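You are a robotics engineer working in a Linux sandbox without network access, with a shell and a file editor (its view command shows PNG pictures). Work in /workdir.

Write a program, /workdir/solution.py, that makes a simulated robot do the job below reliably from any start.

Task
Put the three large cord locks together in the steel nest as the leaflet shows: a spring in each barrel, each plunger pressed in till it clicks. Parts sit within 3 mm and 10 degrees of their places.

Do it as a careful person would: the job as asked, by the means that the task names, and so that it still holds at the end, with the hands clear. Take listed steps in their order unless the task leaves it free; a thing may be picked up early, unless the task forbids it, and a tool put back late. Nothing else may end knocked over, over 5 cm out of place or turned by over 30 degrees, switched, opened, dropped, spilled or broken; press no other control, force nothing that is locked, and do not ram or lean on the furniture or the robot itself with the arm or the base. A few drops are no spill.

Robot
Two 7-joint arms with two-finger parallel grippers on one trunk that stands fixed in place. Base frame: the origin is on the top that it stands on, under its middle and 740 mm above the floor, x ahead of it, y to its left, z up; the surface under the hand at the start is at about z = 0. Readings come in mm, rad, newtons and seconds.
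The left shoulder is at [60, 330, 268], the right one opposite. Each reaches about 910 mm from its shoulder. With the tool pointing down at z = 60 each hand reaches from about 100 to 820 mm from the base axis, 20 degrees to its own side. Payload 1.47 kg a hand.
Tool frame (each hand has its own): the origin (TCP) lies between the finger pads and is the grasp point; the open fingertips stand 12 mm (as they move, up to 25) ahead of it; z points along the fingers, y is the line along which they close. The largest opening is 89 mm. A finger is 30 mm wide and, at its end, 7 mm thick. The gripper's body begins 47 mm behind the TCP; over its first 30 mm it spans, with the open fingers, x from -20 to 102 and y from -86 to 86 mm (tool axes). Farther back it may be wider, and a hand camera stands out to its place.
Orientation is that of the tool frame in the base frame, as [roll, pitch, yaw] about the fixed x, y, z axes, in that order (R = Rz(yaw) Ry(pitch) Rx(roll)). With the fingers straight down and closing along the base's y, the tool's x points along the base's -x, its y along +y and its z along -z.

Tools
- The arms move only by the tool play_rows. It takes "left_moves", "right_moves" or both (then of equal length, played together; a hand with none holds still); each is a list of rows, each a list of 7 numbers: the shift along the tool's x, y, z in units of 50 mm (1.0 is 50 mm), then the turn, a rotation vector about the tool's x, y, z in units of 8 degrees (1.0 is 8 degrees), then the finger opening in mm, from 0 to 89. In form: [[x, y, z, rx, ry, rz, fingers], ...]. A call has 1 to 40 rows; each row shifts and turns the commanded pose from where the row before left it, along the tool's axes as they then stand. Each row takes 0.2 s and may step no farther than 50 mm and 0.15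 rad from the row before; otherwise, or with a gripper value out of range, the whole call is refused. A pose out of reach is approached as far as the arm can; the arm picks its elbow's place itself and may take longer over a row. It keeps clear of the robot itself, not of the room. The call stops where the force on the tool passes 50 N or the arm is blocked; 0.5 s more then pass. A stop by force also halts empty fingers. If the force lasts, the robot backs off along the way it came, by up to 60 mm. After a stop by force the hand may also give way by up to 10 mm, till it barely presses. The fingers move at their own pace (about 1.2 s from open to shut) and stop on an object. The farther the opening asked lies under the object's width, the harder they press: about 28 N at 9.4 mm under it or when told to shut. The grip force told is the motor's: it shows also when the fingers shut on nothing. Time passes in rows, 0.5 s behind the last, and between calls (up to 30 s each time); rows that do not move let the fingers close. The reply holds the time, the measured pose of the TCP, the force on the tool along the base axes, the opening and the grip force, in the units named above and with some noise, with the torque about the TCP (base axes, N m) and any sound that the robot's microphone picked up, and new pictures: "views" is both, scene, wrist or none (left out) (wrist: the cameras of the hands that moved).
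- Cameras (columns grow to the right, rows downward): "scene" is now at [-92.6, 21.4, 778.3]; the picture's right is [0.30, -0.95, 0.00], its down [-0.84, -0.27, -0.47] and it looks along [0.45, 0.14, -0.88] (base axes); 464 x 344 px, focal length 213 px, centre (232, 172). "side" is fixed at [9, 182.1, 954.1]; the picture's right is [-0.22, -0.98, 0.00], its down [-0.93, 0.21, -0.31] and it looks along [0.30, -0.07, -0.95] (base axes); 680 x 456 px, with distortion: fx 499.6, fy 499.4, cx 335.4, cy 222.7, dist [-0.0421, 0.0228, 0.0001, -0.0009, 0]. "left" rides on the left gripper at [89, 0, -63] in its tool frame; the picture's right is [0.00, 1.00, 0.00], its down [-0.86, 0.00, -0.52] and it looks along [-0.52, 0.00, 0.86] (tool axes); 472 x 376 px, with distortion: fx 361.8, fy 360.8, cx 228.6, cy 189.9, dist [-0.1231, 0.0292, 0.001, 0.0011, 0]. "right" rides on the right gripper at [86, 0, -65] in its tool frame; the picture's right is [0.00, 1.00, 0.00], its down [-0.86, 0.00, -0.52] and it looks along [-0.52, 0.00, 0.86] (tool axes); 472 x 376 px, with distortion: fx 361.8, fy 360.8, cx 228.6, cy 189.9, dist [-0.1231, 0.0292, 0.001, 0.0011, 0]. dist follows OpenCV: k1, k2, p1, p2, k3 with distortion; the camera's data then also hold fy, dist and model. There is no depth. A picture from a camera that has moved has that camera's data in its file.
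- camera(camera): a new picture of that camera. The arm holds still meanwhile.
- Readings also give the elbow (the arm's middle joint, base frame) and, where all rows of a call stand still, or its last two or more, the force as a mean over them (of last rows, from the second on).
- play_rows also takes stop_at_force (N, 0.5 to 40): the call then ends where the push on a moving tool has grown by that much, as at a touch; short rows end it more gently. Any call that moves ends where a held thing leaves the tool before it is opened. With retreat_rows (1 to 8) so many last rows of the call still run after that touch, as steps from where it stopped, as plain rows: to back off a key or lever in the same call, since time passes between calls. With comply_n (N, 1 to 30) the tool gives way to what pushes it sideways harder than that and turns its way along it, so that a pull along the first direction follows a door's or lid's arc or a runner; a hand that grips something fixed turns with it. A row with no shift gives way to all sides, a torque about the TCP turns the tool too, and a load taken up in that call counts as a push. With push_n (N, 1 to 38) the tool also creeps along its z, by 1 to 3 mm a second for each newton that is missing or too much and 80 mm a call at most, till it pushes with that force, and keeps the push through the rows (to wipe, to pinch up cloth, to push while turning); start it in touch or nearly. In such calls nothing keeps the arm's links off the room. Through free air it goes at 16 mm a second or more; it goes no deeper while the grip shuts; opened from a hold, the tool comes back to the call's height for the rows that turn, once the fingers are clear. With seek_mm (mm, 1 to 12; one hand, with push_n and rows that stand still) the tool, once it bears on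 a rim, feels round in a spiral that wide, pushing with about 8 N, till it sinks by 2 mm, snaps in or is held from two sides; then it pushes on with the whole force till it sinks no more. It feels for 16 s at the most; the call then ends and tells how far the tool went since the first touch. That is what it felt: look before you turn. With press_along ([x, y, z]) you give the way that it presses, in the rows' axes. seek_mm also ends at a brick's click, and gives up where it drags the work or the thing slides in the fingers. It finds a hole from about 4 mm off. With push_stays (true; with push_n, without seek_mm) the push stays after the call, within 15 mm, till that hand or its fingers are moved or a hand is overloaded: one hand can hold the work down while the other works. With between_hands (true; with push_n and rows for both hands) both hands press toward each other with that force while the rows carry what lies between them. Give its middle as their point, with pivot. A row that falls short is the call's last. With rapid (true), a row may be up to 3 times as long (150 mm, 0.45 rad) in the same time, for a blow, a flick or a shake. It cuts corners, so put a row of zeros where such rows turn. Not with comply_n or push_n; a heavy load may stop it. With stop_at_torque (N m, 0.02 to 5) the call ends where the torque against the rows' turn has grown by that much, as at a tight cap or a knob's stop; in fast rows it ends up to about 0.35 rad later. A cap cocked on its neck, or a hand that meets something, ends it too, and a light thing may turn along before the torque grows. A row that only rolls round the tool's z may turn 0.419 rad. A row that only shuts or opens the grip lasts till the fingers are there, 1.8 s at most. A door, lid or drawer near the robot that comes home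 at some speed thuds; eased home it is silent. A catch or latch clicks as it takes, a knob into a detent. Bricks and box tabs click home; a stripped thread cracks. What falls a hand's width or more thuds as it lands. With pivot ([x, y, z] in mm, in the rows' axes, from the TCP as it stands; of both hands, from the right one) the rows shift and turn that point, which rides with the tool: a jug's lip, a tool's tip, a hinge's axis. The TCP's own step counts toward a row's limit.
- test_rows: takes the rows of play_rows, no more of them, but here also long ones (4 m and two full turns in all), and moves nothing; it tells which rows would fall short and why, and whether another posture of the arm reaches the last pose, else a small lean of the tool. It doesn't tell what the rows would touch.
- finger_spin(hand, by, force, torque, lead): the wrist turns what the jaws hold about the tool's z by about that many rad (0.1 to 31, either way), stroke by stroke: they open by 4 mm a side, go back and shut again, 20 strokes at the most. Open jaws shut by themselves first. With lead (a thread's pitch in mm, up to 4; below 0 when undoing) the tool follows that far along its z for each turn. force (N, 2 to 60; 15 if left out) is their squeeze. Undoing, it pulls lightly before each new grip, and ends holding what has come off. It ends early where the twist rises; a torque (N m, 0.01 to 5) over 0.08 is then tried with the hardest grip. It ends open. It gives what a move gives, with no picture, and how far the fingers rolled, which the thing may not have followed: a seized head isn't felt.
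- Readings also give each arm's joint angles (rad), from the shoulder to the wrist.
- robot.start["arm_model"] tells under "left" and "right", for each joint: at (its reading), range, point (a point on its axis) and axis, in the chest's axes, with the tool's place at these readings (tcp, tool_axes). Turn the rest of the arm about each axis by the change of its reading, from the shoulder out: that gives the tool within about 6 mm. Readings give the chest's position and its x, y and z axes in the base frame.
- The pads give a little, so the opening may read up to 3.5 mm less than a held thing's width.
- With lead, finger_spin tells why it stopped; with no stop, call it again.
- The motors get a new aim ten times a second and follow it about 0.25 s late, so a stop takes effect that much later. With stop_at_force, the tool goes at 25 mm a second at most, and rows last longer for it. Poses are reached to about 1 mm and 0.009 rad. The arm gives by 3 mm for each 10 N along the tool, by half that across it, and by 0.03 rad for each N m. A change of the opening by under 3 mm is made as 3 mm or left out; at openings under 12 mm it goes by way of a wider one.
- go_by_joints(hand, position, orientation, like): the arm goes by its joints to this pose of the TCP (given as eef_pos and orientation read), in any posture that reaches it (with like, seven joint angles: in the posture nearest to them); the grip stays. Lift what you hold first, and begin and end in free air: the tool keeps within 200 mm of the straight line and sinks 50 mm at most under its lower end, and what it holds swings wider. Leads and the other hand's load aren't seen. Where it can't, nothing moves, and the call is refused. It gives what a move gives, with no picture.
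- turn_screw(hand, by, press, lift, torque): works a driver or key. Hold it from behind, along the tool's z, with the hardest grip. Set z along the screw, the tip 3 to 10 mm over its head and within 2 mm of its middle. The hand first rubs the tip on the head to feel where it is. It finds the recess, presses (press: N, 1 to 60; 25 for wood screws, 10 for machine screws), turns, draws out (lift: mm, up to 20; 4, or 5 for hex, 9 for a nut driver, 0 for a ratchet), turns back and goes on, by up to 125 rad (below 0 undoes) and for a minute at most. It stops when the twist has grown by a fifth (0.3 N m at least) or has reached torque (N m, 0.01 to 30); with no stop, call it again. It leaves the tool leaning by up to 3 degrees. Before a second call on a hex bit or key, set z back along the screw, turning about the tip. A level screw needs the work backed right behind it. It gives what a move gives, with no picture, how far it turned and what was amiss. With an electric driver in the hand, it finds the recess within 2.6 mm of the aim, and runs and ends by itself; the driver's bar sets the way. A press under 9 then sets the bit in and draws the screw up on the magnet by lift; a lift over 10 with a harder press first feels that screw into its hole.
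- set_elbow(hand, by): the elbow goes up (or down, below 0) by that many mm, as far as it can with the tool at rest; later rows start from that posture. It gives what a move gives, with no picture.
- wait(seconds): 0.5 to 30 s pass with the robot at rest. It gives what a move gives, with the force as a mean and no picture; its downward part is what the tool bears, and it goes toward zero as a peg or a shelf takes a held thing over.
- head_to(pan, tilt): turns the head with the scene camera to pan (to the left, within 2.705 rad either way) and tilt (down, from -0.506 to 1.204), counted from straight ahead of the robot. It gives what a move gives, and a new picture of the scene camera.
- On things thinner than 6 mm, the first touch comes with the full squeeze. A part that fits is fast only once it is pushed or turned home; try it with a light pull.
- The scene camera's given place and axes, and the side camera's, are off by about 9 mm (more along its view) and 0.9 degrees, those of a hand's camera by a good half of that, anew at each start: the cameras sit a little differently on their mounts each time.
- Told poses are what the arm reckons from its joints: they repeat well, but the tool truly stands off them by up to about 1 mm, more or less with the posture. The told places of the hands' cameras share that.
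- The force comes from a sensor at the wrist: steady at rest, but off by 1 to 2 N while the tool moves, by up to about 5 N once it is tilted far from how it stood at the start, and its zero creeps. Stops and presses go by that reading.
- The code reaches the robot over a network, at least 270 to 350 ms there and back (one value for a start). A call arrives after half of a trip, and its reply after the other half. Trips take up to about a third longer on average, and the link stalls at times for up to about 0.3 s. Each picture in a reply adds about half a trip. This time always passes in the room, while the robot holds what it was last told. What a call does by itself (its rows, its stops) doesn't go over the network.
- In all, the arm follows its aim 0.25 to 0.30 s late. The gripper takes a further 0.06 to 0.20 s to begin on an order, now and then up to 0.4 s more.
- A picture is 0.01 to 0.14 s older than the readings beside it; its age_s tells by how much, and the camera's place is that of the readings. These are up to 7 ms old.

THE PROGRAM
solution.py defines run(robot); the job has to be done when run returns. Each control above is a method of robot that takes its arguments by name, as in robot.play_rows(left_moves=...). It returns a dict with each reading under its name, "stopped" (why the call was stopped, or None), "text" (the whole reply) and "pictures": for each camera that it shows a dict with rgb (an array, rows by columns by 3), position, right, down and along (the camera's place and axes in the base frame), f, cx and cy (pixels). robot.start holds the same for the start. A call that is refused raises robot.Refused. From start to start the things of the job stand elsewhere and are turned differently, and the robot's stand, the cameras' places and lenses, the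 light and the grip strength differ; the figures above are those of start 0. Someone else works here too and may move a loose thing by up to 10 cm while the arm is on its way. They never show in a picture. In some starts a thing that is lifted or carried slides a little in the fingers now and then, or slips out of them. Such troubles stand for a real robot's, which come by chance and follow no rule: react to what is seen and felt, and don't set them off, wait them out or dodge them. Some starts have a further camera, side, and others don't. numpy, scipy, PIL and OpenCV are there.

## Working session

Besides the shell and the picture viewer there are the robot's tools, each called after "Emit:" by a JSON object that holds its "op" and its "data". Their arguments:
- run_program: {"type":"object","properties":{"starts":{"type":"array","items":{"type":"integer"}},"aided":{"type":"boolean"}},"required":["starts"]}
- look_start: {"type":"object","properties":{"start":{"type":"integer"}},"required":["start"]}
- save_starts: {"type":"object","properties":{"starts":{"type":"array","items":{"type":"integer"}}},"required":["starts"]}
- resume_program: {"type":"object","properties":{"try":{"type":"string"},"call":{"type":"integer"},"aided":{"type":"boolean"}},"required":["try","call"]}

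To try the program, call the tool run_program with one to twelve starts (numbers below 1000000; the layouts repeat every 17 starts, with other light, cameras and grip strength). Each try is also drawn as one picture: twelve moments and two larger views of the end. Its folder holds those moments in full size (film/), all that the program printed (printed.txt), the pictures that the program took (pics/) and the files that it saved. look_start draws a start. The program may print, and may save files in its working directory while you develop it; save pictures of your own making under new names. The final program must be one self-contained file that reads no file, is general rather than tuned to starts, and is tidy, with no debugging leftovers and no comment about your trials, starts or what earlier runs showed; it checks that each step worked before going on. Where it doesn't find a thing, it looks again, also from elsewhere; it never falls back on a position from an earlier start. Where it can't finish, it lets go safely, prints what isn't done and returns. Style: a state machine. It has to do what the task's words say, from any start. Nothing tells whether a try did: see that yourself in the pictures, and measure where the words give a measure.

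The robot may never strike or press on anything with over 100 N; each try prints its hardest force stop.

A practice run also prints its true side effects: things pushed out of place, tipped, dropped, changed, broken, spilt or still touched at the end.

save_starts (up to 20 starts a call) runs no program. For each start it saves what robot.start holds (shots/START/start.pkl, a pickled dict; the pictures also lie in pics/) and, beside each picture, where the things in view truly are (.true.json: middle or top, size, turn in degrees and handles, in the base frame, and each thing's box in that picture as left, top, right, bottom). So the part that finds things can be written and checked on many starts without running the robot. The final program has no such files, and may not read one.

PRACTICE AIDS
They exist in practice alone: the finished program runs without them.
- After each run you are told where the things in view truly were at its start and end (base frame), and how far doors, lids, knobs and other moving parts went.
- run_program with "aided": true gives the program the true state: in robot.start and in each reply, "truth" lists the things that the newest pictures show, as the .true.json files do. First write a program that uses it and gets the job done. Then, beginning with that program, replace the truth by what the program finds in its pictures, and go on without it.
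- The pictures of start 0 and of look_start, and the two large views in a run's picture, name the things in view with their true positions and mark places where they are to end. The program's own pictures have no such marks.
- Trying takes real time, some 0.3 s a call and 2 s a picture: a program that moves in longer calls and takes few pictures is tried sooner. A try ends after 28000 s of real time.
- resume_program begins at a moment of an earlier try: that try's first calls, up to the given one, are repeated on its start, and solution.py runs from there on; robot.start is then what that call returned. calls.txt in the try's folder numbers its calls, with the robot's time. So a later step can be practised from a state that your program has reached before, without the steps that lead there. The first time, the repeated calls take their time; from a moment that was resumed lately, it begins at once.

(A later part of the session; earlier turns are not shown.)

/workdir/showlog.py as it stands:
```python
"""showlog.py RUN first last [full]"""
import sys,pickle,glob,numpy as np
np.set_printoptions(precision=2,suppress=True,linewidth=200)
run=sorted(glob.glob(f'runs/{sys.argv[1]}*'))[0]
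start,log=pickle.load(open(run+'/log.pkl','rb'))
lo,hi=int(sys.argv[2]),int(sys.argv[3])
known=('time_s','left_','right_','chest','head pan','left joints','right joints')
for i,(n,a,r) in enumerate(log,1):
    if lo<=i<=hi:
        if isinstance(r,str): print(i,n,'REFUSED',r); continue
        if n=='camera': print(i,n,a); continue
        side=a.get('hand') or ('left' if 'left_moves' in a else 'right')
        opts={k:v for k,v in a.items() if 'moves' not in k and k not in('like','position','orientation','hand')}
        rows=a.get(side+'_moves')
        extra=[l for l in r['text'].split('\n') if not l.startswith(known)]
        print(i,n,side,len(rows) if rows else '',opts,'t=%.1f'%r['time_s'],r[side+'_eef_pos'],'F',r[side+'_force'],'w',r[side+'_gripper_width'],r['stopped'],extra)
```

Emit:
{"op": "run_program", "data": {"starts": [1,14,18,31,35,48], "aided": true}}

```text
start 1: the program ran to its end; ended at 281 s after 176 calls; force stops 0; side effects: none; picture: runs/030_start1/film.png
truly, at the start (base frame, mm): large lock barrel middle [210.0, 85.0, 18.0], turned -123.0 degrees; large lock barrel middle [159.0, -127.0, 18.0], turned -19.0 degrees; large lock barrel middle [120.0, 51.0, 18.0], turned 155.0 degrees; large lock plunger middle [334.0, 31.0, 6.0], turned 153.0 degrees; large lock plunger middle [346.0, -219.0, 6.0], turned -141.0 degrees; large lock plunger middle [216.0, -55.0, 6.0], turned -106.0 degrees; leaflet middle [496.0, -208.0, 133.0], turned -89.0 degrees; barrel rack middle [268.0, 15.0, 9.0], turned -90.0 degrees; plunger rack middle [268.0, -365.0, 9.0], turned -90.0 degrees
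truly, at the end (base frame, mm): large lock barrel middle [210.0, 85.0, 18.0], turned -123.0 degrees; large lock spring middle [309.0, -486.0, 7.0], turned -2.0 degrees; large lock barrel middle [159.0, -127.0, 18.0], turned -19.0 degrees; large lock spring middle [259.0, -156.0, 24.0], turned -175.0 degrees; large lock barrel middle [120.0, 51.0, 18.0], turned 155.0 degrees; large lock plunger middle [334.0, 31.0, 6.0], turned 153.0 degrees; large lock plunger middle [346.0, -219.0, 6.0], turned -141.0 degrees; large lock plunger middle [216.0, -55.0, 6.0], turned -106.0 degrees; barrel rack middle [268.0, 15.0, 9.0], turned -90.0 degrees; plunger rack middle [268.0, -365.0, 9.0], turned -90.0 degrees; leaflet middle [496.0, -208.0, 133.0], turned -89.0 degrees
variant 1 rounds 8 ([-18.4, 1.1, 3.6], 90, -85)

start 14: the program ran to its end; ended at 174 s after 108 calls; force stops 0; side effects: none; picture: runs/030_start14/film.png
truly, at the start (base frame, mm): large lock barrel middle [423.0, -102.0, 18.0], turned 57.0 degrees; large lock spring middle [288.0, -138.0, 7.0], turned 162.0 degrees; large lock barrel middle [235.0, 77.0, 18.0], turned 81.0 degrees; large lock spring middle [408.0, -185.0, 13.0], turned 42.0 degrees; large lock barrel middle [212.0, -121.0, 18.0], turned 20.0 degrees; large lock spring middle [467.0, -130.0, 7.0], turned -158.0 degrees; large lock plunger middle [346.0, -67.0, 6.0], turned 153.0 degrees; large lock plunger middle [583.0, -370.0, 6.0], turned 146.0 degrees; large lock plunger middle [309.0, -194.0, 6.0], turned 45.0 degrees; leaflet middle [549.0, 23.0, 133.0], turned -45.0 degrees; barrel rack middle [250.0, -12.0, 9.0], turned -45.0 degrees; plunger rack middle [518.0, -281.0, 9.0], turned -45.0 degrees
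truly, at the end (base frame, mm): large lock barrel middle [423.0, -102.0, 18.0], turned 57.0 degrees; large lock spring middle [288.0, -138.0, 7.0], turned 162.0 degrees; large lock barrel middle [235.0, 77.0, 18.0], turned 81.0 degrees; large lock spring middle [399.0, -167.0, 24.0], turned 24.0 degrees; large lock barrel middle [212.0, -121.0, 18.0], turned 20.0 degrees; large lock spring middle [467.0, -130.0, 7.0], turned -158.0 degrees; large lock plunger middle [346.0, -67.0, 6.0], turned 153.0 degrees; large lock plunger middle [309.0, -194.0, 6.0], turned 45.0 degrees; plunger rack middle [518.0, -281.0, 9.0], turned -45.0 degrees; barrel rack middle [250.0, -12.0, 9.0], turned -45.0 degrees; leaflet middle [549.0, 23.0, 133.0], turned -45.0 degrees
variant 2 rounds 4 ([-16.7, 6.1, 3.2], 90, 69)

start 18: the program ran to its end; ended at 145 s after 80 calls; force stops 0; side effects: none; picture: runs/030_start18/film.png
truly, at the start (base frame, mm): large lock barrel middle [210.0, 85.0, 18.0], turned -123.0 degrees; large lock barrel middle [159.0, -127.0, 18.0], turned -19.0 degrees; large lock barrel middle [120.0, 51.0, 18.0], turned 155.0 degrees; large lock spring middle [346.0, -380.0, 7.0], turned 33.0 degrees; large lock plunger middle [334.0, 31.0, 6.0], turned 153.0 degrees; large lock plunger middle [346.0, -219.0, 6.0], turned -141.0 degrees; large lock plunger middle [216.0, -55.0, 6.0], turned -106.0 degrees; leaflet middle [496.0, -208.0, 133.0], turned -89.0 degrees; barrel rack middle [268.0, 15.0, 9.0], turned -90.0 degrees; plunger rack middle [268.0, -365.0, 9.0], turned -90.0 degrees
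truly, at the end (base frame, mm): large lock barrel middle [210.0, 85.0, 18.0], turned -123.0 degrees; large lock spring middle [309.0, -486.0, 7.0], turned -2.0 degrees; large lock barrel middle [159.0, -127.0, 18.0], turned -19.0 degrees; large lock spring middle [258.0, -173.0, 10.0], turned -4.0 degrees; large lock barrel middle [120.0, 51.0, 18.0], turned 155.0 degrees; large lock spring middle [346.0, -380.0, 7.0], turned 33.0 degrees; large lock plunger middle [334.0, 31.0, 6.0], turned 153.0 degrees; large lock plunger middle [346.0, -219.0, 6.0], turned -141.0 degrees; large lock plunger middle [216.0, -55.0, 6.0], turned -106.0 degrees; barrel rack middle [268.0, 15.0, 9.0], turned -90.0 degrees; plunger rack middle [268.0, -365.0, 9.0], turned -90.0 degrees; leaflet middle [496.0, -208.0, 133.0], turned -89.0 degrees
variant 0 rounds 3 ([-1.7, 0.1, -9.7], 90, 86)

start 31: the program ran to its end; ended at 112 s after 64 calls; force stops 0; side effects: none; picture: runs/030_start31/film.png
truly, at the start (base frame, mm): large lock barrel middle [423.0, -102.0, 18.0], turned 57.0 degrees; large lock spring middle [288.0, -138.0, 7.0], turned 162.0 degrees; large lock barrel middle [235.0, 77.0, 18.0], turned 81.0 degrees; large lock spring middle [408.0, -185.0, 13.0], turned 42.0 degrees; large lock barrel middle [212.0, -121.0, 18.0], turned 20.0 degrees; large lock spring middle [467.0, -130.0, 7.0], turned -158.0 degrees; large lock plunger middle [346.0, -67.0, 6.0], turned 153.0 degrees; large lock plunger middle [583.0, -370.0, 6.0], turned 146.0 degrees; large lock plunger middle [309.0, -195.0, 6.0], turned 45.0 degrees; leaflet middle [549.0, 23.0, 133.0], turned -45.0 degrees; plunger rack middle [518.0, -281.0, 9.0], turned -45.0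 degrees; barrel rack middle [250.0, -12.0, 9.0], turned -45.0 degrees
truly, at the end (base frame, mm): large lock barrel middle [423.0, -102.0, 18.0], turned 57.0 degrees; large lock spring middle [288.0, -138.0, 7.0], turned 162.0 degrees; large lock barrel middle [235.0, 77.0, 18.0], turned 81.0 degrees; large lock spring middle [420.0, -189.0, 24.0], turned 148.0 degrees; large lock barrel middle [212.0, -121.0, 18.0], turned 20.0 degrees; large lock spring middle [467.0, -130.0, 7.0], turned -158.0 degrees; large lock plunger middle [346.0, -67.0, 6.0], turned 153.0 degrees; large lock plunger middle [583.0, -370.0, 6.0], turned 146.0 degrees; large lock plunger middle [309.0, -195.0, 6.0], turned 45.0 degrees; plunger rack middle [518.0, -281.0, 9.0], turned -45.0 degrees; barrel rack middle [250.0, -12.0, 9.0], turned -45.0 degrees; leaflet middle [549.0, 23.0, 133.0], turned -45.0 degrees
variant 2 rounds 2 ([13.4, 5.6, 2.4], 90, -167)

start 35: the program ran to its end; ended at 78 s after 49 calls; force stops 0; side effects: none; picture: runs/030_start35/film.png
truly, at the start (base frame, mm): large lock barrel middle [210.0, 85.0, 18.0], turned -123.0 degrees; large lock barrel middle [159.0, -127.0, 18.0], turned -19.0 degrees; large lock barrel middle [120.0, 51.0, 18.0], turned 155.0 degrees; large lock spring middle [346.0, -380.0, 7.0], turned 33.0 degrees; large lock plunger middle [334.0, 31.0, 6.0], turned 153.0 degrees; large lock plunger middle [346.0, -219.0, 6.0], turned -141.0 degrees; large lock plunger middle [216.0, -55.0, 6.0], turned -106.0 degrees; leaflet middle [496.0, -208.0, 133.0], turned -89.0 degrees; barrel rack middle [268.0, 15.0, 9.0], turned -90.0 degrees; plunger rack middle [268.0, -365.0, 9.0], turned -90.0 degrees
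truly, at the end (base frame, mm): large lock barrel middle [210.0, 85.0, 18.0], turned -123.0 degrees; large lock spring middle [309.0, -486.0, 7.0], turned -2.0 degrees; large lock barrel middle [159.0, -127.0, 18.0], turned -19.0 degrees; large lock spring middle [261.0, -176.0, 13.0], turned 27.0 degrees; large lock barrel middle [120.0, 51.0, 18.0], turned 155.0 degrees; large lock plunger middle [334.0, 31.0, 6.0], turned 153.0 degrees; large lock plunger middle [346.0, -219.0, 6.0], turned -141.0 degrees; large lock plunger middle [216.0, -55.0, 6.0], turned -106.0 degrees
[24] Setback in clear_pocket: go_by_joints was refused: it found no way there; nothing moved
[26] Setback in clear_pocket: go_by_joints was refused: it found no way there; nothing moved
[28] Setback in clear_pocket: go_by_joints was refused: it found no way there; nothing moved
[30] Setback in clear_pocket: go_by_joints was refused: it found no way there; nothing moved
[32] Setback in clear_pocket: go_by_joints was refused: it found no way there; nothing moved
[34] Setback in clear_pocket: go_by_joints was refused: it found no way there; nothing moved
[36] Setback in clear_pocket: go_by_joints was refused: it found no way there; nothing moved
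[38] Setback in clear_pocket: go_by_joints was refused: it found no way there; nothing moved
[40] Setback in clear_pocket: go_by_joints was refused: it found no way there; nothing moved
[42] Setback in clear_pocket: go_by_joints was refused: it found no way there; nothing moved
[44] Setback in clear_pocket: go_by_joints was refused: it found no way there; nothing moved
[46] Setback in clear_pocket: go_by_joints was refused: it found no way there; nothing moved
[48] Setback in clear_pocket: go_by_joints was refused: it found no way there; nothing moved
[49] Not done: cord lock 1 has no barrel, no spring, no plunger.
[49] Not done: cord lock 2 has no barrel, no spring, no plunger.
[49] Not done: cord lock 3 has no barrel, no spring, no plunger.

start 48: the program ran to its end; ended at 114 s after 64 calls; force stops 0; side effects: none; picture: runs/030_start48/film.png
truly, at the start (base frame, mm): large lock barrel middle [423.0, -102.0, 18.0], turned 57.0 degrees; large lock spring middle [288.0, -138.0, 7.0], turned 162.0 degrees; large lock barrel middle [235.0, 77.0, 18.0], turned 81.0 degrees; large lock spring middle [408.0, -185.0, 13.0], turned 42.0 degrees; large lock barrel middle [212.0, -121.0, 18.0], turned 20.0 degrees; large lock spring middle [467.0, -130.0, 7.0], turned -158.0 degrees; large lock plunger middle [346.0, -67.0, 6.0], turned 153.0 degrees; large lock plunger middle [583.0, -370.0, 6.0], turned 146.0 degrees; large lock plunger middle [309.0, -194.0, 6.0], turned 45.0 degrees; leaflet middle [549.0, 23.0, 133.0], turned -45.0 degrees; plunger rack middle [518.0, -281.0, 9.0], turned -45.0 degrees; barrel rack middle [250.0, -12.0, 9.0], turned -45.0 degrees
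truly, at the end (base frame, mm): large lock barrel middle [423.0, -102.0, 18.0], turned 57.0 degrees; large lock spring middle [288.0, -138.0, 7.0], turned 162.0 degrees; large lock barrel middle [235.0, 77.0, 18.0], turned 81.0 degrees; large lock spring middle [412.0, -197.0, 24.0], turned 45.0 degrees; large lock barrel middle [212.0, -121.0, 18.0], turned 20.0 degrees; large lock spring middle [467.0, -130.0, 7.0], turned -158.0 degrees; large lock plunger middle [346.0, -67.0, 6.0], turned 153.0 degrees; large lock plunger middle [583.0, -370.0, 6.0], turned 146.0 degrees; large lock plunger middle [309.0, -194.0, 6.0], turned 45.0 degrees; plunger rack middle [518.0, -281.0, 9.0], turned -45.0 degrees; barrel rack middle [250.0, -12.0, 9.0], turned -45.0 degrees; leaflet middle [549.0, 23.0, 133.0], turned -45.0 degrees
variant 2 rounds 2 ([13.8, -6.0, 3.5], 90, 90)
```

```bash
cd /workdir && for s in 18 31 48; do echo "--- $s"; grep -v "^==\|loose" runs/030_start$s/trace.txt | cut -c1-150; done
```

```text
--- 18
ring 0 left 0.1 [1. 3. 0.] ([1.3, 3.1, -6.7], 0, 117)
above [-3.84  2.99  3.7 ] [-2.6 -0.7 -0.7]
in [-0.98  3.07 -4.97] [ 0.6 -0.   0.8]
wall [ 2.97  3.1  -5.34] [-1.4  0.2  0.8] ([6.3, 1.1, -6.7], 0, 116)
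rolled [ 3.12 -1.76 -5.71] [-3.3  1.4  0.4] ([6.3, -0.9, -6.7], 0, 149)
ring 0 left 0.097 [ 6.   -1.25  0.  ] ([6.4, -0.9, -6.6], 0, 152)
above [-0.35 -1.79  3.64] [-2.3 -0.5 -0.5]
in [-0.45 -1.09 -6.86] [ 0.3 -0.3  0.4]
wall [ 3.22 -1.   -6.63] [-1.3 -0.4  0.8] ([6.4, -0.9, -6.6], 0, 149)
rolled [ 3.04  0.19 -7.4 ] [-4.3 -1.5  1.6] ([6.4, 0.1, -6.6], 0, 145)
ring 0 left 0.1 [ 6.25 -0.25  0.  ] ([6.4, 0.1, -6.5], 0, 145)
above [-0.55 -0.41  3.89] [-2.5 -0.8 -0.3]
in [-0.48 -0.07 -7.6 ] [0.7 0.6 0.6]
wall [ 3.08 -0.11 -7.97] [-1.  -0.4  0.3] ([6.4, 0.1, -6.5], 0, 147)
flip [ 2.3 -8. ] [ 3.46 -0.24 -8.  ] [-10.4   -1.09   4.4 ] -0.1 ([6.4, 0.1, -6.5], 0, 149)
flip [ 2.3  -6.33] [ 3.56 -0.25 -8.  ] [-9.   -0.59  0.6 ] -0.1 ([6.4, 0.1, -6.5], 0, 149)
flip [ 2.02 -4.68] [ 3.38 -0.24 -7.74] [-8.4  -0.39 -0.9 ] -0.1 ([6.4, 0.1, -6.5], 0, 149)
flip [ 1.71 -3.04] [ 3.76  0.07 -5.41] [-6.7  -0.39 -1.7 ] -0.1 ([6.4, 0.1, -3.5], 4, 149)
flip [ 2.03 -1.41] [ 3.79 -0.08 -4.94] [-7.7  -0.29 -1.5 ] -0.1 ([6.4, 0.1, -3.5], 7, 150)
flip [2.37 0.23] [ 3.89 -0.08 -4.94] [-7.5  -0.49 -1.2 ] -0.1 ([6.4, 0.1, -3.5], 6, 150)
flip [3.51 1.43] [ 3.75  0.99 -2.93] [-8.1   0.81 -0.2 ] -0.1 ([6.4, 1.1, -2.5], 17, 140)
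flip [4.69 2.62] [6.19 2.78 1.33] [-8.2   1.91  4.6 ] -0.1 ([7.4, 1.1, 0.5], 42, 108)
flip [5.74 3.91] [8.26 3.15 2.78] [-6.6   2.51  5.1 ] -0.1 ([7.4, 1.1, 1.5], 46, 100)
flip [6.66 5.3 ] [8.26 3.15 2.78] [-6.3   2.41  4.2 ] -0.1 ([7.4, 1.1, 1.5], 46, 100)
flip [7.79 6.49] [10.46  2.79  4.6 ] [-3.7  2.6  4.4] -0.1 ([8.4, 0.1, 2.5], 60, 87)
flip [9.19 7.4 ] [11.57  2.16  4.53] [-1.8  1.8  3.1] -0.1 ([8.4, -0.9, 3.5], 62, 78)
flip [10.68  8.06] [12.87 -0.48  3.53] [-0.2 -0.1 -0.1] -0.1 ([-1.6, 0.1, -9.5], 90, 86)
flip [12.34  8.23] [14.27 -0.88  3.23] [-0.2 -0.3 -0.1] -0.1 ([-1.6, 0.1, -9.5], 90, 86)
flip [14.   8.4] [15.92 -0.62  3.8 ] [-0.3 -0.1 -0.1] -0.1 ([-1.6, 0.1, -9.5], 90, 86)
flip [15.67  8.53] [18.17 -0.29  4.23] [-0.2  0.1 -0.1] -0.1 ([-1.6, 0.1, -9.5], 90, 86)
flip [17.33  8.67] [19.37 -0.29  4.23] [ 0.   0.2 -0.1] -0.1 ([-1.6, 0.1, -9.5], 90, 86)
flip [19.   8.8] [20.77 -0.49  4.23] [-0.1 -0.1 -0.3] -0.1 ([-1.6, 0.1, -9.5], 90, 86)
ring 0 left 0.038 [-5.   -1.75  0.  ] ([-1.7, 0.1, -9.7], 90, 86)
--- 31
ring 2 left 0.096 [ 1.5 -1.   0. ] ([2.1, -0.2, -8.2], 0, 87)
above [-3.83 -0.41  4.  ] [-0.3  0.  -0.1]
in [-0.36 -0.91 -8.1 ] [ 0.28 -0.14  0.3 ]
wall [ 2.43 -0.89 -7.96] [-0.85  0.    0.5 ] ([5.6, -0.9, -8.2], 0, 90)
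rolled [ 2.66 -0.48 -8.07] [-3.82 -1.41  1.6 ] ([5.6, -0.9, -8.2], 0, 89)
ring 2 left 0.089 [5. 0. 0.] ([6.4, 0.0, -8.5], 0, 85)
above [-0.03  0.19  5.06] [-0.3 -0.3  0.1]
in [-0.6  -0.09 -7.94] [-0.07  0.21  0.2 ]
wall [ 2.42  0.09 -7.9 ] [-1.34  0.49  0.6 ] ([5.6, 0.7, -8.5], 0, 91)
flip [ 2.3 -8. ] [ 3.45  0.14 -8.47] [-12.52   1.61   2.9 ] -0.2 ([6.4, 0.0, -8.5], 0, 91)
flip [ 2.3  -6.33] [ 3.29  0.1  -8.41] [-10.82   1.76   1.  ] -0.2 ([6.4, 0.0, -8.5], 0, 91)
flip [ 2.02 -4.68] [ 3.09  0.14 -8.22] [-9.55  1.62 -1.5 ] -0.3 ([6.4, 0.0, -8.5], 1, 90)
flip [ 1.71 -3.04] [ 2.99 -1.46 -5.27] [-8.98 -0.51 -0.3 ] 0.3 ([5.7, -0.7, -6.5], 16, 101)
flip [ 2.03 -1.41] [ 4.99 -1.74 -1.07] [-6.64 -1.85  3.  ] 1.4 ([4.9, 0.0, -3.5], 34, 120)
flip [2.37 0.23] [ 5.6  -1.36 -0.02] [-5.3  -2.62  3.2 ] 2.5 ([5.6, 0.7, -2.5], 43, 121)
flip [3.51 1.43] [ 6.02 -0.08  1.08] [-5.51 -2.83  3.8 ] 2.5 ([6.4, 1.4, -1.5], 45, 116)
flip [4.69 2.62] [ 7.61 -0.29  2.64] [-5.23 -3.54  3.9 ] 2.5 ([6.4, 1.4, -0.5], 53, 123)
flip [5.74 3.91] [9.23 2.39 5.01] [-3.32 -1.06  5.8 ] 1.9 ([7.8, 2.8, 1.5], 77, 115)
flip [6.66 5.3 ] [11.02  0.66  5.62] [-1.48 -1.77  4.6 ] 1.8 ([8.5, 2.1, 2.5], 83, 117)
flip [7.79 6.49] [11.28  0.77  5.48] [-1.2  -1.34  3.7 ] 2.0 ([8.5, 2.1, 2.5], 82, 118)
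flip [9.19 7.4 ] [12.41  1.19  5.88] [-0.56 -1.27  3.7 ] 1.7 ([9.2, 2.8, 2.5], 87, 116)
flip [10.68  8.06] [13.14  1.71  5.93] [-0.71 -0.57  3.  ] 1.2 ([9.9, 3.6, 2.5], 90, 114)
flip [12.34  8.23] [14.28  1.33  5.73] [-0.99 -0.43  2.8 ] 0.6 ([11.3, 3.6, 2.5], 90, 114)
flip [14.   8.4] [16.18  0.51  4.83] [ 0.21 -0.92  2.5 ] 0.4 ([12.7, 3.6, 2.5], 90, 114)
flip [15.67  8.53] [17.46  0.51  4.63] [-0.07 -0.64  2.8 ] 0.4 ([13.4, 4.3, 2.5], 90, 114)
flip [17.33  8.67] [19.08  0.78  4.14] [0.21 0.21 0.4 ] 0.2 ([13.4, 5.7, 2.5], 90, 118)
flip [19.   8.8] [20.43  0.57  4.24] [0.28 0.14 0.3 ] -0.2 ([13.4, 5.7, 2.5], 90, -167)
ring 2 left 0.033 [4.75 1.25 0.  ] ([13.4, 5.6, 2.4], 90, -167)
--- 48
ring 2 left 0.1 [ 2.25 -1.    0.  ] ([2.5, -0.6, -7.3], 0, 87)
above [-2.75 -1.71  4.35] [-0.9 -1.   1.6]
in [-0.63 -1.   -7.95] [-0.5   0.21 -0.1 ]
wall [ 2.44 -0.98 -8.62] [-1.41  0.14  0.3 ] ([6.7, -0.6, -7.3], 0, 90)
rolled [ 2.77 -0.6  -8.75] [-4.38 -0.71  0.3 ] ([6.7, -0.6, -7.3], 0, 85)
ring 2 left 0.1 [6.5  0.75 0.  ] ([6.7, 0.9, -7.4], 0, 90)
above [-1.12  1.16  3.13] [-0.9 -0.6  1.6]
in [-0.84  0.6  -8.17] [ 0.71 -0.71  2.4 ]
wall [ 2.65  0.73 -8.73] [-1.34 -0.5   0.8 ] ([6.7, 0.9, -7.4], 0, 90)
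flip [ 2.3 -8. ] [ 3.43  1.17 -9.11] [-10.54   0.48   2.6 ] -0.2 ([6.7, 0.9, -7.4], 0, 90)
flip [ 2.3  -6.33] [ 3.46  1.06 -9.08] [-10.82   0.48   1.7 ] -0.4 ([6.7, 0.9, -7.4], 0, 90)
flip [ 2.02 -4.68] [ 3.29  1.03 -9.01] [-9.69  0.34 -1.3 ] -0.6 ([6.7, 0.9, -7.4], 0, 90)
flip [ 1.71 -3.04] [ 3.06  0.7  -7.96] [-8.06  0.56 -2.1 ] -0.6 ([6.0, 0.2, -6.4], 1, 90)
flip [ 2.03 -1.41] [ 3.02  0.57 -7.43] [-8.7  -0.08 -2.6 ] -0.6 ([6.0, 0.2, -6.4], 2, 90)
flip [2.37 0.23] [ 3.09  0.5  -7.03] [-8.84 -0.08 -2.8 ] -0.5 ([6.0, 0.2, -5.4], 3, 90)
flip [3.51 1.43] [ 3.39  0.4  -6.69] [-10.25  -0.65  -2.5 ] -0.2 ([6.0, 0.2, -5.4], 4, 90)
flip [4.69 2.62] [ 3.46  0.24 -4.72] [-12.23  -1.22  -1.2 ] 0.2 ([6.0, 0.2, -3.4], 8, 90)
flip [5.74 3.91] [5.97 0.25 1.88] [-11.24  -1.07   5.9 ] 0.7 ([6.0, 0.2, -0.4], 48, 92)
flip [6.66 5.3 ] [10.39  1.91  6.06] [-4.38  0.7   7.8 ] 0.1 ([7.4, 1.6, 2.6], 84, 91)
flip [7.79 6.49] [11.69  2.78  5.59] [-2.41  1.27  5.8 ] -1.2 ([8.8, 0.2, 3.6], 87, 89)
flip [9.19 7.4 ] [12.47  1.63  5.7 ] [-1.42  1.41  4.4 ] -2.1 ([9.5, -0.5, 3.6], 88, 89)
flip [10.68  8.06] [13.65  0.51  5.67] [-1.2   1.48  4.2 ] -2.5 ([10.2, -1.2, 3.6], 90, 89)
flip [12.34  8.23] [14.5  -0.65  5.75] [-1.98  0.56  4.  ] -2.2 ([11.7, -2.7, 3.6], 90, 89)
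flip [14.   8.4] [15.66  0.24  5.29] [-1.13  0.85  2.7 ] -2.1 ([13.1, -2.7, 3.6], 90, 89)
flip [15.67  8.53] [17.4  -1.24  3.53] [-0.14  0.14  0.5 ] -1.2 ([13.8, -6.2, 3.6], 90, 90)
flip [17.33  8.67] [19.24 -0.68  4.03] [-0.42 -0.28 -0.2 ] -0.4 ([13.8, -6.2, 3.6], 90, 90)
flip [19.   8.8] [21.29  0.95  4.53] [-0.07 -0.35  0.2 ] -0.4 ([13.8, -6.2, 3.6], 90, 90)
ring 2 left 0.02 [ 4.5 -4.   0. ] ([13.8, -6.0, 3.5], 90, 90)
```

```bash
cd /workdir && for s in 1 14; do echo "--- $s"; grep -v "^==\|loose\|^above\|^in " runs/030_start$s/trace.txt | cut -c1-150; done; python3 showlog.py 030_start35 19 27
```

```text
--- 1
ring 1 left 0.1 [1. 3. 0.] ([1.6, 3.1, -7.4], 0, 117)
wall [ 2.31  2.55 -5.52] [-0.8 -0.8  1.1] ([6.6, 2.1, -7.4], 0, 121)
rolled [ 3.45 -2.78 -5.87] [-2.6   0.99  0.6 ] ([6.6, -0.9, -7.4], 0, 149)
ring 1 left 0.098 [ 6.25 -1.    0.  ] ([6.4, -0.8, -7.2], 0, 151)
wall [ 3.1  -1.06 -7.51] [-0.2  0.1  0.2] ([6.4, -0.8, -7.2], 0, 150)
rolled [ 3.21 -0.53 -7.73] [-2.99 -1.52  1.6 ] ([6.4, -0.8, -7.2], 0, 148)
ring 1 left 0.092 [ 6.5 -0.5  0. ] ([6.8, -0.7, -7.0], 0, 147)
wall [ 3.26 -0.21 -8.05] [-0.5  0.1  0.3] ([6.8, 0.3, -7.0], 0, 150)
flip [ 2.3 -8. ] [ 3.96 -0.51 -7.9 ] [-10.99  -1.95   5.  ] -0.3 ([6.8, 0.3, -7.0], 0, 150)
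flip [ 2.3  -6.33] [ 3.98 -0.49 -7.85] [-9.59 -1.35  1.4 ] -0.3 ([6.8, 0.3, -7.0], 0, 150)
flip [ 2.02 -4.68] [ 3.87 -0.54 -7.73] [-8.7  -1.04 -0.5 ] -0.3 ([6.8, 0.3, -7.0], 1, 150)
flip [ 1.71 -3.04] [ 4.08 -0.22 -5.65] [-6.4  -0.13 -1.6 ] -0.4 ([6.8, 0.3, -5.0], 4, 150)
flip [ 2.03 -1.41] [ 3.98 -0.22 -4.55] [-6.5  -0.03 -1.2 ] -0.6 ([6.8, 0.3, -4.0], 9, 150)
flip [2.37 0.23] [ 3.98 -0.22 -4.25] [-6.8  -0.53 -1.1 ] -0.8 ([6.8, 0.3, -4.0], 10, 150)
flip [3.51 1.43] [ 3.8  -0.28 -3.39] [-8.3   0.46 -0.4 ] -0.9 ([6.8, 0.3, -3.0], 15, 149)
flip [4.69 2.62] [6.2  1.46 0.29] [-7.91  1.76  3.3 ] -2.1 ([6.8, 0.3, -2.0], 35, 144)
flip [5.74 3.91] [7.8  0.97 2.09] [-7.81  2.46  3.7 ] -2.5 ([6.8, -0.7, -0.0], 46, 138)
flip [6.66 5.3 ] [8.49 0.99 2.72] [-7.01  2.97  3.9 ] -2.5 ([7.8, -0.7, -0.0], 47, 132)
flip [7.79 6.49] [9.65 0.85 4.17] [-4.52  3.38  3.8 ] -2.5 ([7.8, -0.7, 1.0], 53, 121)
flip [9.19 7.4 ] [12.19 -0.19  5.88] [-1.81  2.09  4.2 ] -2.5 ([8.8, -1.7, 3.0], 67, 98)
flip [10.68  8.06] [14.01 -0.78  7.27] [-0.81  1.4   5.6 ] -2.3 ([6.8, -0.7, 3.0], 76, 85)
flip [12.34  8.23] [15.84 -0.43  7.14] [-0.81  2.    4.9 ] -2.4 ([6.8, 0.3, 3.0], 85, 73)
flip [14.   8.4] [17.44 -0.82  6.74] [-0.71  1.6   4.7 ] -2.2 ([7.8, -0.7, 4.0], 93, 63)
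flip [15.67  8.53] [18.74 -1.12  6.44] [-0.51  1.8   4.  ] -1.8 ([8.8, -0.7, 4.0], 96, 61)
flip [17.33  8.67] [20.12 -2.73  3.58] [ 0.5 -0.1 -0.3] -0.5 ([-3.2, 1.2, -7.0], 7, 116)
flip [19.   8.8] [21.76 -0.63  4.15] [0.2 0.1 0.1] -0.4 ([-3.2, 2.2, -7.0], 0, 125)
ring 1 left 0.097 [-3.75  2.    0.  ] ([-3.3, 2.2, -7.2], 0, 125)
wall [ 2.55 -1.5  -6.17] [-0.6  0.4  0. ] ([5.3, -0.2, -7.2], 0, -61)
rolled [ 2.93  1.32 -6.39] [-3.7  -0.12  0.2 ] ([5.3, 0.8, -7.2], 0, -81)
ring 1 left 0.091 [-6.25 -1.    0.  ] ([-5.4, -0.8, -7.3], 0, 93)
wall [ 2.39  0.97 -7.14] [-0.6 -0.  -0.3] ([5.4, 0.8, -7.3], 0, -90)
rolled [ 2.79  0.44 -7.17] [-3.4   0.48 -0.4 ] ([5.4, -0.2, -7.3], 1, -87)
ring 1 left 0.1 [-6.   -0.25  0.  ] ([-5.4, 0.3, -7.2], 0, 95)
wall [ 2.83  0.32 -7.08] [-0.9  0.3  0.6] ([5.4, -0.3, -6.2], 0, -90)
flip [ 2.3 -8. ] [ 3.12  0.79 -6.76] [-10.99  -1.05  -1.7 ] -0.4 ([5.4, -0.3, -6.2], 3, -90)
flip [ 2.3  -6.33] [ 3.64  1.03 -5.86] [-10.3   -0.45  -1.9 ] -0.9 ([5.4, 0.7, -5.2], 6, -90)
flip [ 2.02 -4.68] [ 3.51  0.64 -3.14] [-9.2  -0.15  0.4 ] -1.1 ([5.4, -0.3, -3.2], 17, -90)
flip [ 1.71 -3.04] [ 4.57 -2.12 -0.69] [-5.39 -1.23  2.1 ] 0.3 ([5.4, -1.3, -1.2], 29, -61)
flip [ 2.03 -1.41] [ 4.96 -0.82  0.11] [-4.99 -2.02  2.6 ] 1.0 ([5.4, 0.7, -1.2], 30, -61)
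flip [2.37 0.23] [ 4.79 -0.4   0.27] [-4.29 -2.32  2.3 ] 1.4 ([5.4, 0.7, -1.2], 31, -63)
flip [3.51 1.43] [ 5.89 -0.7   1.77] [-3.69 -2.12  2.4 ] 1.9 ([5.4, 0.7, -0.2], 43, -60)
flip [4.69 2.62] [ 7.05 -0.5   2.7 ] [-4.09 -2.22  3.8 ] 2.4 ([6.4, 0.7, 0.8], 45, -58)
flip [5.74 3.91] [ 7.9  -0.22  4.33] [-4.49 -2.92  3.6 ] 2.5 ([6.4, 0.7, 1.8], 56, -59)
flip [6.66 5.3 ] [ 8.54 -0.09  4.9 ] [-3.99 -2.62  4.5 ] 2.5 ([7.4, 0.7, 1.8], 61, -60)
flip [7.79 6.49] [8.94 0.21 5.4 ] [-2.89 -2.01  4.2 ] 2.5 ([7.4, 0.7, 2.8], 66, -61)
flip [9.19 7.4 ] [10.49  0.69  6.28] [-2.29 -1.71  4.6 ] 2.2 ([7.4, 0.7, 2.8], 72, -62)
flip [10.68  8.06] [11.25  1.29  7.01] [-1.59 -1.21  5.3 ] 1.6 ([7.4, 0.7, 2.8], 73, -63)
flip [12.34  8.23] [12.8   0.88  6.99] [-0.9 -0.7  5.5] 1.2 ([6.4, -0.3, 1.8], 72, -59)
flip [14.   8.4] [15.36 -0.33  6.95] [ 0.01 -1.6   5.1 ] 1.6 ([5.4, -1.3, 2.8], 83, -62)
flip [15.67  8.53] [17.   -0.66  6.32] [ 0.31 -1.9   4.5 ] 2.1 ([6.4, -1.3, 3.8], 89, -64)
flip [17.33  8.67] [18.89  0.9   6.03] [-0.6 -1.   4.4] 1.7 ([7.4, 0.7, 3.8], 94, -71)
flip [19.   8.8] [21.37  2.29  4.21] [0.2 0.2 0. ] 0.5 ([3.4, 2.7, -7.2], 0, 2)
ring 1 left 0.093 [-4.   -2.75  0.  ] ([-3.4, -2.7, -7.2], 0, -178)
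wall [ 2.55  2.17 -4.48] [-1.6  -0.71  0.2 ] ([5.4, 0.7, -7.2], 1, 1)
rolled [ 2.78 -1.79 -4.73] [-2.3   0.79  0.1 ] ([5.4, -1.3, -7.2], 2, 31)
ring 1 left 0.09 [-6.    0.75  0.  ] ([-5.4, 1.1, -7.4], 0, -149)
wall [ 2.4  -0.37 -7.41] [-1.2  -0.01  0.3 ] ([5.4, -1.1, -7.4], 0, 30)
flip [ 2.3 -8. ] [ 3.2  -0.09 -6.8 ] [-9.7   0.05 -1.6 ] -0.8 ([5.4, -1.1, -6.4], 2, 30)
flip [ 2.3  -6.33] [ 3.43  0.04 -5.02] [-9.6  -0.05 -1.6 ] -1.2 ([5.4, -1.1, -5.4], 6, 30)
flip [ 2.02 -4.68] [ 3.58 -0.69 -3.99] [-8.6   0.26 -1.1 ] -1.3 ([5.4, -1.1, -4.4], 11, 34)
flip [ 1.71 -3.04] [ 3.69 -1.41 -0.39] [-6.1  -0.33  1.8 ] -0.9 ([4.4, -1.1, -2.4], 34, 43)
flip [ 2.03 -1.41] [ 3.79 -1.41 -0.19] [-5.9  -0.33  1.7 ] -0.5 ([4.4, -1.1, -2.4], 35, 44)
flip [2.37 0.23] [ 4.38 -0.41  0.81] [-5.1  -0.42  2.6 ] -0.7 ([4.4, -1.1, -1.4], 45, 40)
flip [3.51 1.43] [ 4.68 -0.71  1.11] [-6.   -0.33  2.5 ] -0.7 ([4.4, -1.1, -1.4], 45, 42)
flip [4.69 2.62] [ 5.98 -0.7   3.11] [-5.5  -0.33  3.  ] -0.7 ([5.4, -1.1, -0.4], 52, 47)
flip [5.74 3.91] [ 6.59 -1.3   3.61] [-5.3  -0.63  3.3 ] -0.4 ([5.4, -1.1, 0.6], 57, 55)
flip [6.66 5.3 ] [ 7.18 -0.7   4.61] [-3.9  -0.12  3.7 ] -0.5 ([5.4, -1.1, 0.6], 63, 57)
flip [7.79 6.49] [ 8.13 -1.26  5.58] [-3.7  -0.02  4.  ] -0.1 ([5.4, -1.1, 1.6], 71, 69)
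flip [9.19 7.4 ] [ 9.63 -0.76  6.18] [-3.1  -0.11  4.5 ] -0.1 ([6.4, -1.1, 2.6], 77, 75)
flip [10.68  8.06] [10.05 -0.83  6.27] [-2.4  -0.11  4.5 ] -0.1 ([7.4, -1.1, 2.6], 80, 79)
flip [12.34  8.23] [11.58 -0.55  6.71] [-2.5  -0.21  5.5 ] -0.2 ([8.4, -1.1, 3.6], 90, 95)
flip [14.   8.4] [13.53 -0.41  7.08] [-2.4  -0.11  5.6 ] -0.4 ([9.4, -1.1, 3.6], 90, 95)
flip [15.67  8.53] [15.13 -0.8   7.08] [-2.4  -0.11  5.1 ] -0.4 ([11.4, -1.1, 3.6], 90, 95)
flip [17.33  8.67] [16.63 -0.7   6.98] [-1.9  -0.01  5.2 ] -0.4 ([13.4, -1.1, 3.6], 90, 95)
flip [19.   8.8] [18.25 -0.6   6.87] [-2.3  -0.01  5.1 ] -0.5 ([14.4, -1.1, 3.6], 90, 95)
ring 1 left 0.007 [-5.25  0.75  0.  ] ([-18.4, 1.1, 3.6], 90, -85)
--- 14
ring 2 left 0.1 [ 1.75 -0.75  0.  ] ([2.3, -0.0, -7.8], 0, 87)
wall [ 2.49 -0.84 -8.56] [-1.27 -0.43  0.3 ] ([6.6, 0.0, -7.8], 0, 90)
rolled [ 2.45  0.16 -8.52] [-3.53 -1.   -0.6 ] ([6.6, 0.0, -7.8], 1, 85)
ring 2 left 0.097 [5.75 0.5  0.  ] ([6.6, 1.4, -7.9], 0, 90)
wall [ 2.44  0.51 -7.84] [-1.63  0.07  0.5 ] ([5.9, 0.7, -7.9], 0, 91)
flip [ 2.3 -8. ] [ 3.49  0.51 -8.3 ] [-11.6    0.97   2.7 ] -0.0 ([5.9, 0.7, -7.9], 0, 90)
flip [ 2.3  -6.33] [ 3.25  0.42 -8.31] [-9.9   1.26  1.1 ] 0.0 ([5.9, 0.7, -7.9], 0, 90)
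flip [ 2.02 -4.68] [ 3.16  0.45 -8.05] [-8.77  0.84 -1.6 ] 0.1 ([5.9, 0.7, -7.9], 1, 90)
flip [ 1.71 -3.04] [ 3.09 -0.04 -6.35] [-8.42  0.34 -1.3 ] 0.2 ([5.9, 0.7, -6.9], 8, 92)
flip [ 2.03 -1.41] [ 3.18 -0.27 -5.32] [-9.19 -0.58 -0.6 ] 0.6 ([5.9, 0.7, -5.9], 12, 94)
flip [2.37 0.23] [ 4.17 -1.05 -2.29] [-7.78 -1.57  2.8 ] 1.6 ([4.5, 0.6, -3.9], 27, 91)
flip [3.51 1.43] [ 5.56 -0.5   0.2 ] [-5.65 -3.26  3.2 ] 2.5 ([5.2, 1.4, -2.9], 42, 96)
flip [4.69 2.62] [6.83 1.05 2.2 ] [-6.29 -2.48  4.4 ] 2.5 ([5.9, 2.1, -0.9], 46, 92)
flip [5.74 3.91] [8.54 1.95 4.6 ] [-5.44 -1.49  6.5 ] 2.2 ([6.6, 1.4, 1.1], 66, 100)
flip [6.66 5.3 ] [10.67  2.11  5.97] [-2.33 -0.36  5.8 ] 1.5 ([5.9, 2.1, 2.1], 76, 103)
flip [7.79 6.49] [10.98  1.    5.65] [-1.34 -0.78  4.1 ] 1.3 ([6.6, 1.4, 1.1], 73, 104)
flip [9.19 7.4 ] [12.43  1.41  6.41] [-0.85 -0.43  4.2 ] 1.1 ([6.6, 1.4, 3.1], 85, 110)
flip [10.68  8.06] [12.79  0.49  6.21] [-1.06 -0.78  4.  ] 1.2 ([6.6, 1.4, 2.1], 85, 110)
flip [12.34  8.23] [14.38  1.01  6.25] [-0.56 -0.71  2.7 ] 1.2 ([8.0, 1.4, 3.1], 90, 112)
flip [14.   8.4] [16.07  1.43  5.75] [-0.49 -0.5   3.3 ] 0.9 ([9.4, 2.8, 3.1], 90, 112)
flip [15.67  8.53] [17.11  1.63  5.46] [-0.85 -0.71  2.9 ] 0.4 ([9.4, 2.8, 3.1], 90, 112)
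flip [17.33  8.67] [18.6   1.28  4.26] [-0.64 -0.5   1.4 ] 0.2 ([10.8, 4.2, 3.1], 90, 112)
flip [19.   8.8] [20.53  1.08  3.95] [-0.78  0.07  0.1 ] 0.0 ([-3.3, 1.3, -7.9], 0, 133)
ring 2 left 0.098 [-3.75  1.5   0.  ] ([-3.3, 1.2, -8.2], 0, 133)
wall [ 3.2 -0.5 -6.3] [-3.04  0.77 -0.1 ] ([6.1, -1.2, -7.2], 7, -53)
rolled [ 3.55  0.8  -6.42] [-2.69 -0.01 -0.2 ] ([5.4, -0.5, -7.2], 7, -62)
ring 2 left 0.095 [-6.5  0.5  0. ] ([-6.9, 0.5, -7.7], 0, 119)
wall [ 3.42 -0.53 -7.35] [-2.83  0.29 -0.3 ] ([6.9, -0.5, -7.7], 0, -60)
flip [ 2.3 -8. ] [ 3.99 -0.56 -6.31] [-9.9  0.3 -1.7] 0.1 ([5.4, -0.5, -6.7], 6, -60)
flip [ 2.3  -6.33] [ 4.55 -0.07 -2.55] [-7.85  0.65  1.3 ] -0.2 ([5.4, -0.5, -4.7], 24, -63)
flip [ 2.02 -4.68] [ 5.12  0.74 -1.02] [-5.87  1.49  1.9 ] -0.9 ([5.4, -0.5, -3.7], 31, -66)
flip [ 1.71 -3.04] [ 5.42 -0.79  0.17] [-4.59  1.77  2.3 ] -1.2 ([4.7, -1.2, -2.7], 41, -66)
flip [ 2.03 -1.41] [ 5.22 -0.64 -0.36] [-4.59  1.77  1.9 ] -1.7 ([4.7, -1.2, -2.7], 36, -64)
flip [2.37 0.23] [ 5.89 -0.79  1.2 ] [-3.82  1.99  2.2 ] -2.1 ([4.7, -1.2, -1.7], 46, -67)
flip [3.51 1.43] [ 6.62 -1.12  1.93] [-3.46  2.48  2.4 ] -2.5 ([4.7, -1.2, -1.7], 45, -67)
flip [4.69 2.62] [ 7.34 -2.01  3.93] [-3.46  2.06  3.2 ] -2.5 ([5.4, -1.9, 0.3], 61, -73)
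flip [5.74 3.91] [ 8.3  -2.24  4.77] [-3.46  1.49  3.7 ] -2.1 ([5.4, -1.9, 1.3], 71, -84)
flip [6.66 5.3 ] [ 9.2  -2.43  5.55] [-2.76  0.64  3.7 ] -1.5 ([6.1, -1.2, 2.3], 76, -90)
flip [7.79 6.49] [ 9.59 -0.94  5.32] [-2.54  0.99  3.5 ] -1.4 ([6.1, -1.2, 1.3], 73, -93)
flip [9.19 7.4 ] [11.   -0.5   5.92] [-2.05  1.2   3.2 ] -1.8 ([7.6, -1.2, 2.3], 78, -101)
flip [10.68  8.06] [12.16 -0.91  6.49] [-1.41  0.71  3.4 ] -2.0 ([7.6, -1.2, 3.3], 84, -106)
flip [12.34  8.23] [13.75 -0.72  6.42] [-1.13  1.27  4.8 ] -2.1 ([9.0, -1.2, 3.3], 90, -110)
flip [14.   8.4] [15.44 -1.92  6.58] [-1.27  0.85  3.3 ] -1.7 ([10.4, -2.6, 3.3], 90, -111)
flip [15.67  8.53] [17.35 -1.43  6.28] [-1.27  0.99  2.9 ] -1.5 ([11.8, -2.6, 3.3], 90, -111)
flip [17.33  8.67] [18.87 -0.64  6.05] [-0.56  1.13  2.6 ] -1.7 ([13.2, -2.6, 3.3], 90, -111)
flip [19.   8.8] [21.73 -2.5   5.29] [-0.71  0.85  1.9 ] -1.0 ([15.3, -4.7, 3.3], 90, -111)
ring 2 left 0.017 [ 6.75 -2.5   0.  ] ([-16.7, 6.1, 3.2], 90, 69)
19 camera {'camera': 'left'}
20 go_by_joints left  {} t=44.3 [439.4, 70.1, 260.3] F [-0.2, -0.1, -0.1] w 24.5 None []
21 go_by_joints left  {} t=46.9 [391.0, 328.9, 350.1] F [0.1, -0.3, 0.1] w 24.5 None []
22 go_by_joints right  {} t=49.8 [418.9, -35.1, 355.6] F [0.3, -0.1, 0.1] w 24.1 None []
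23 go_by_joints right  {} t=51.8 [337.1, -5.9, 162.3] F [0.1, 0.0, 0.2] w 24.1 None []
24 go_by_joints REFUSED it found no way there; nothing moved
25 play_rows right 2 {} t=53.8 [337.5, -6.1, 177.6] F [0.2, 0.1, -0.1] w 24.1 None []
26 go_by_joints REFUSED it found no way there; nothing moved
27 play_rows right 2 {} t=55.5 [337.2, -5.8, 192.1] F [0.2, 0.1, -0.1] w 24.1 None []
```

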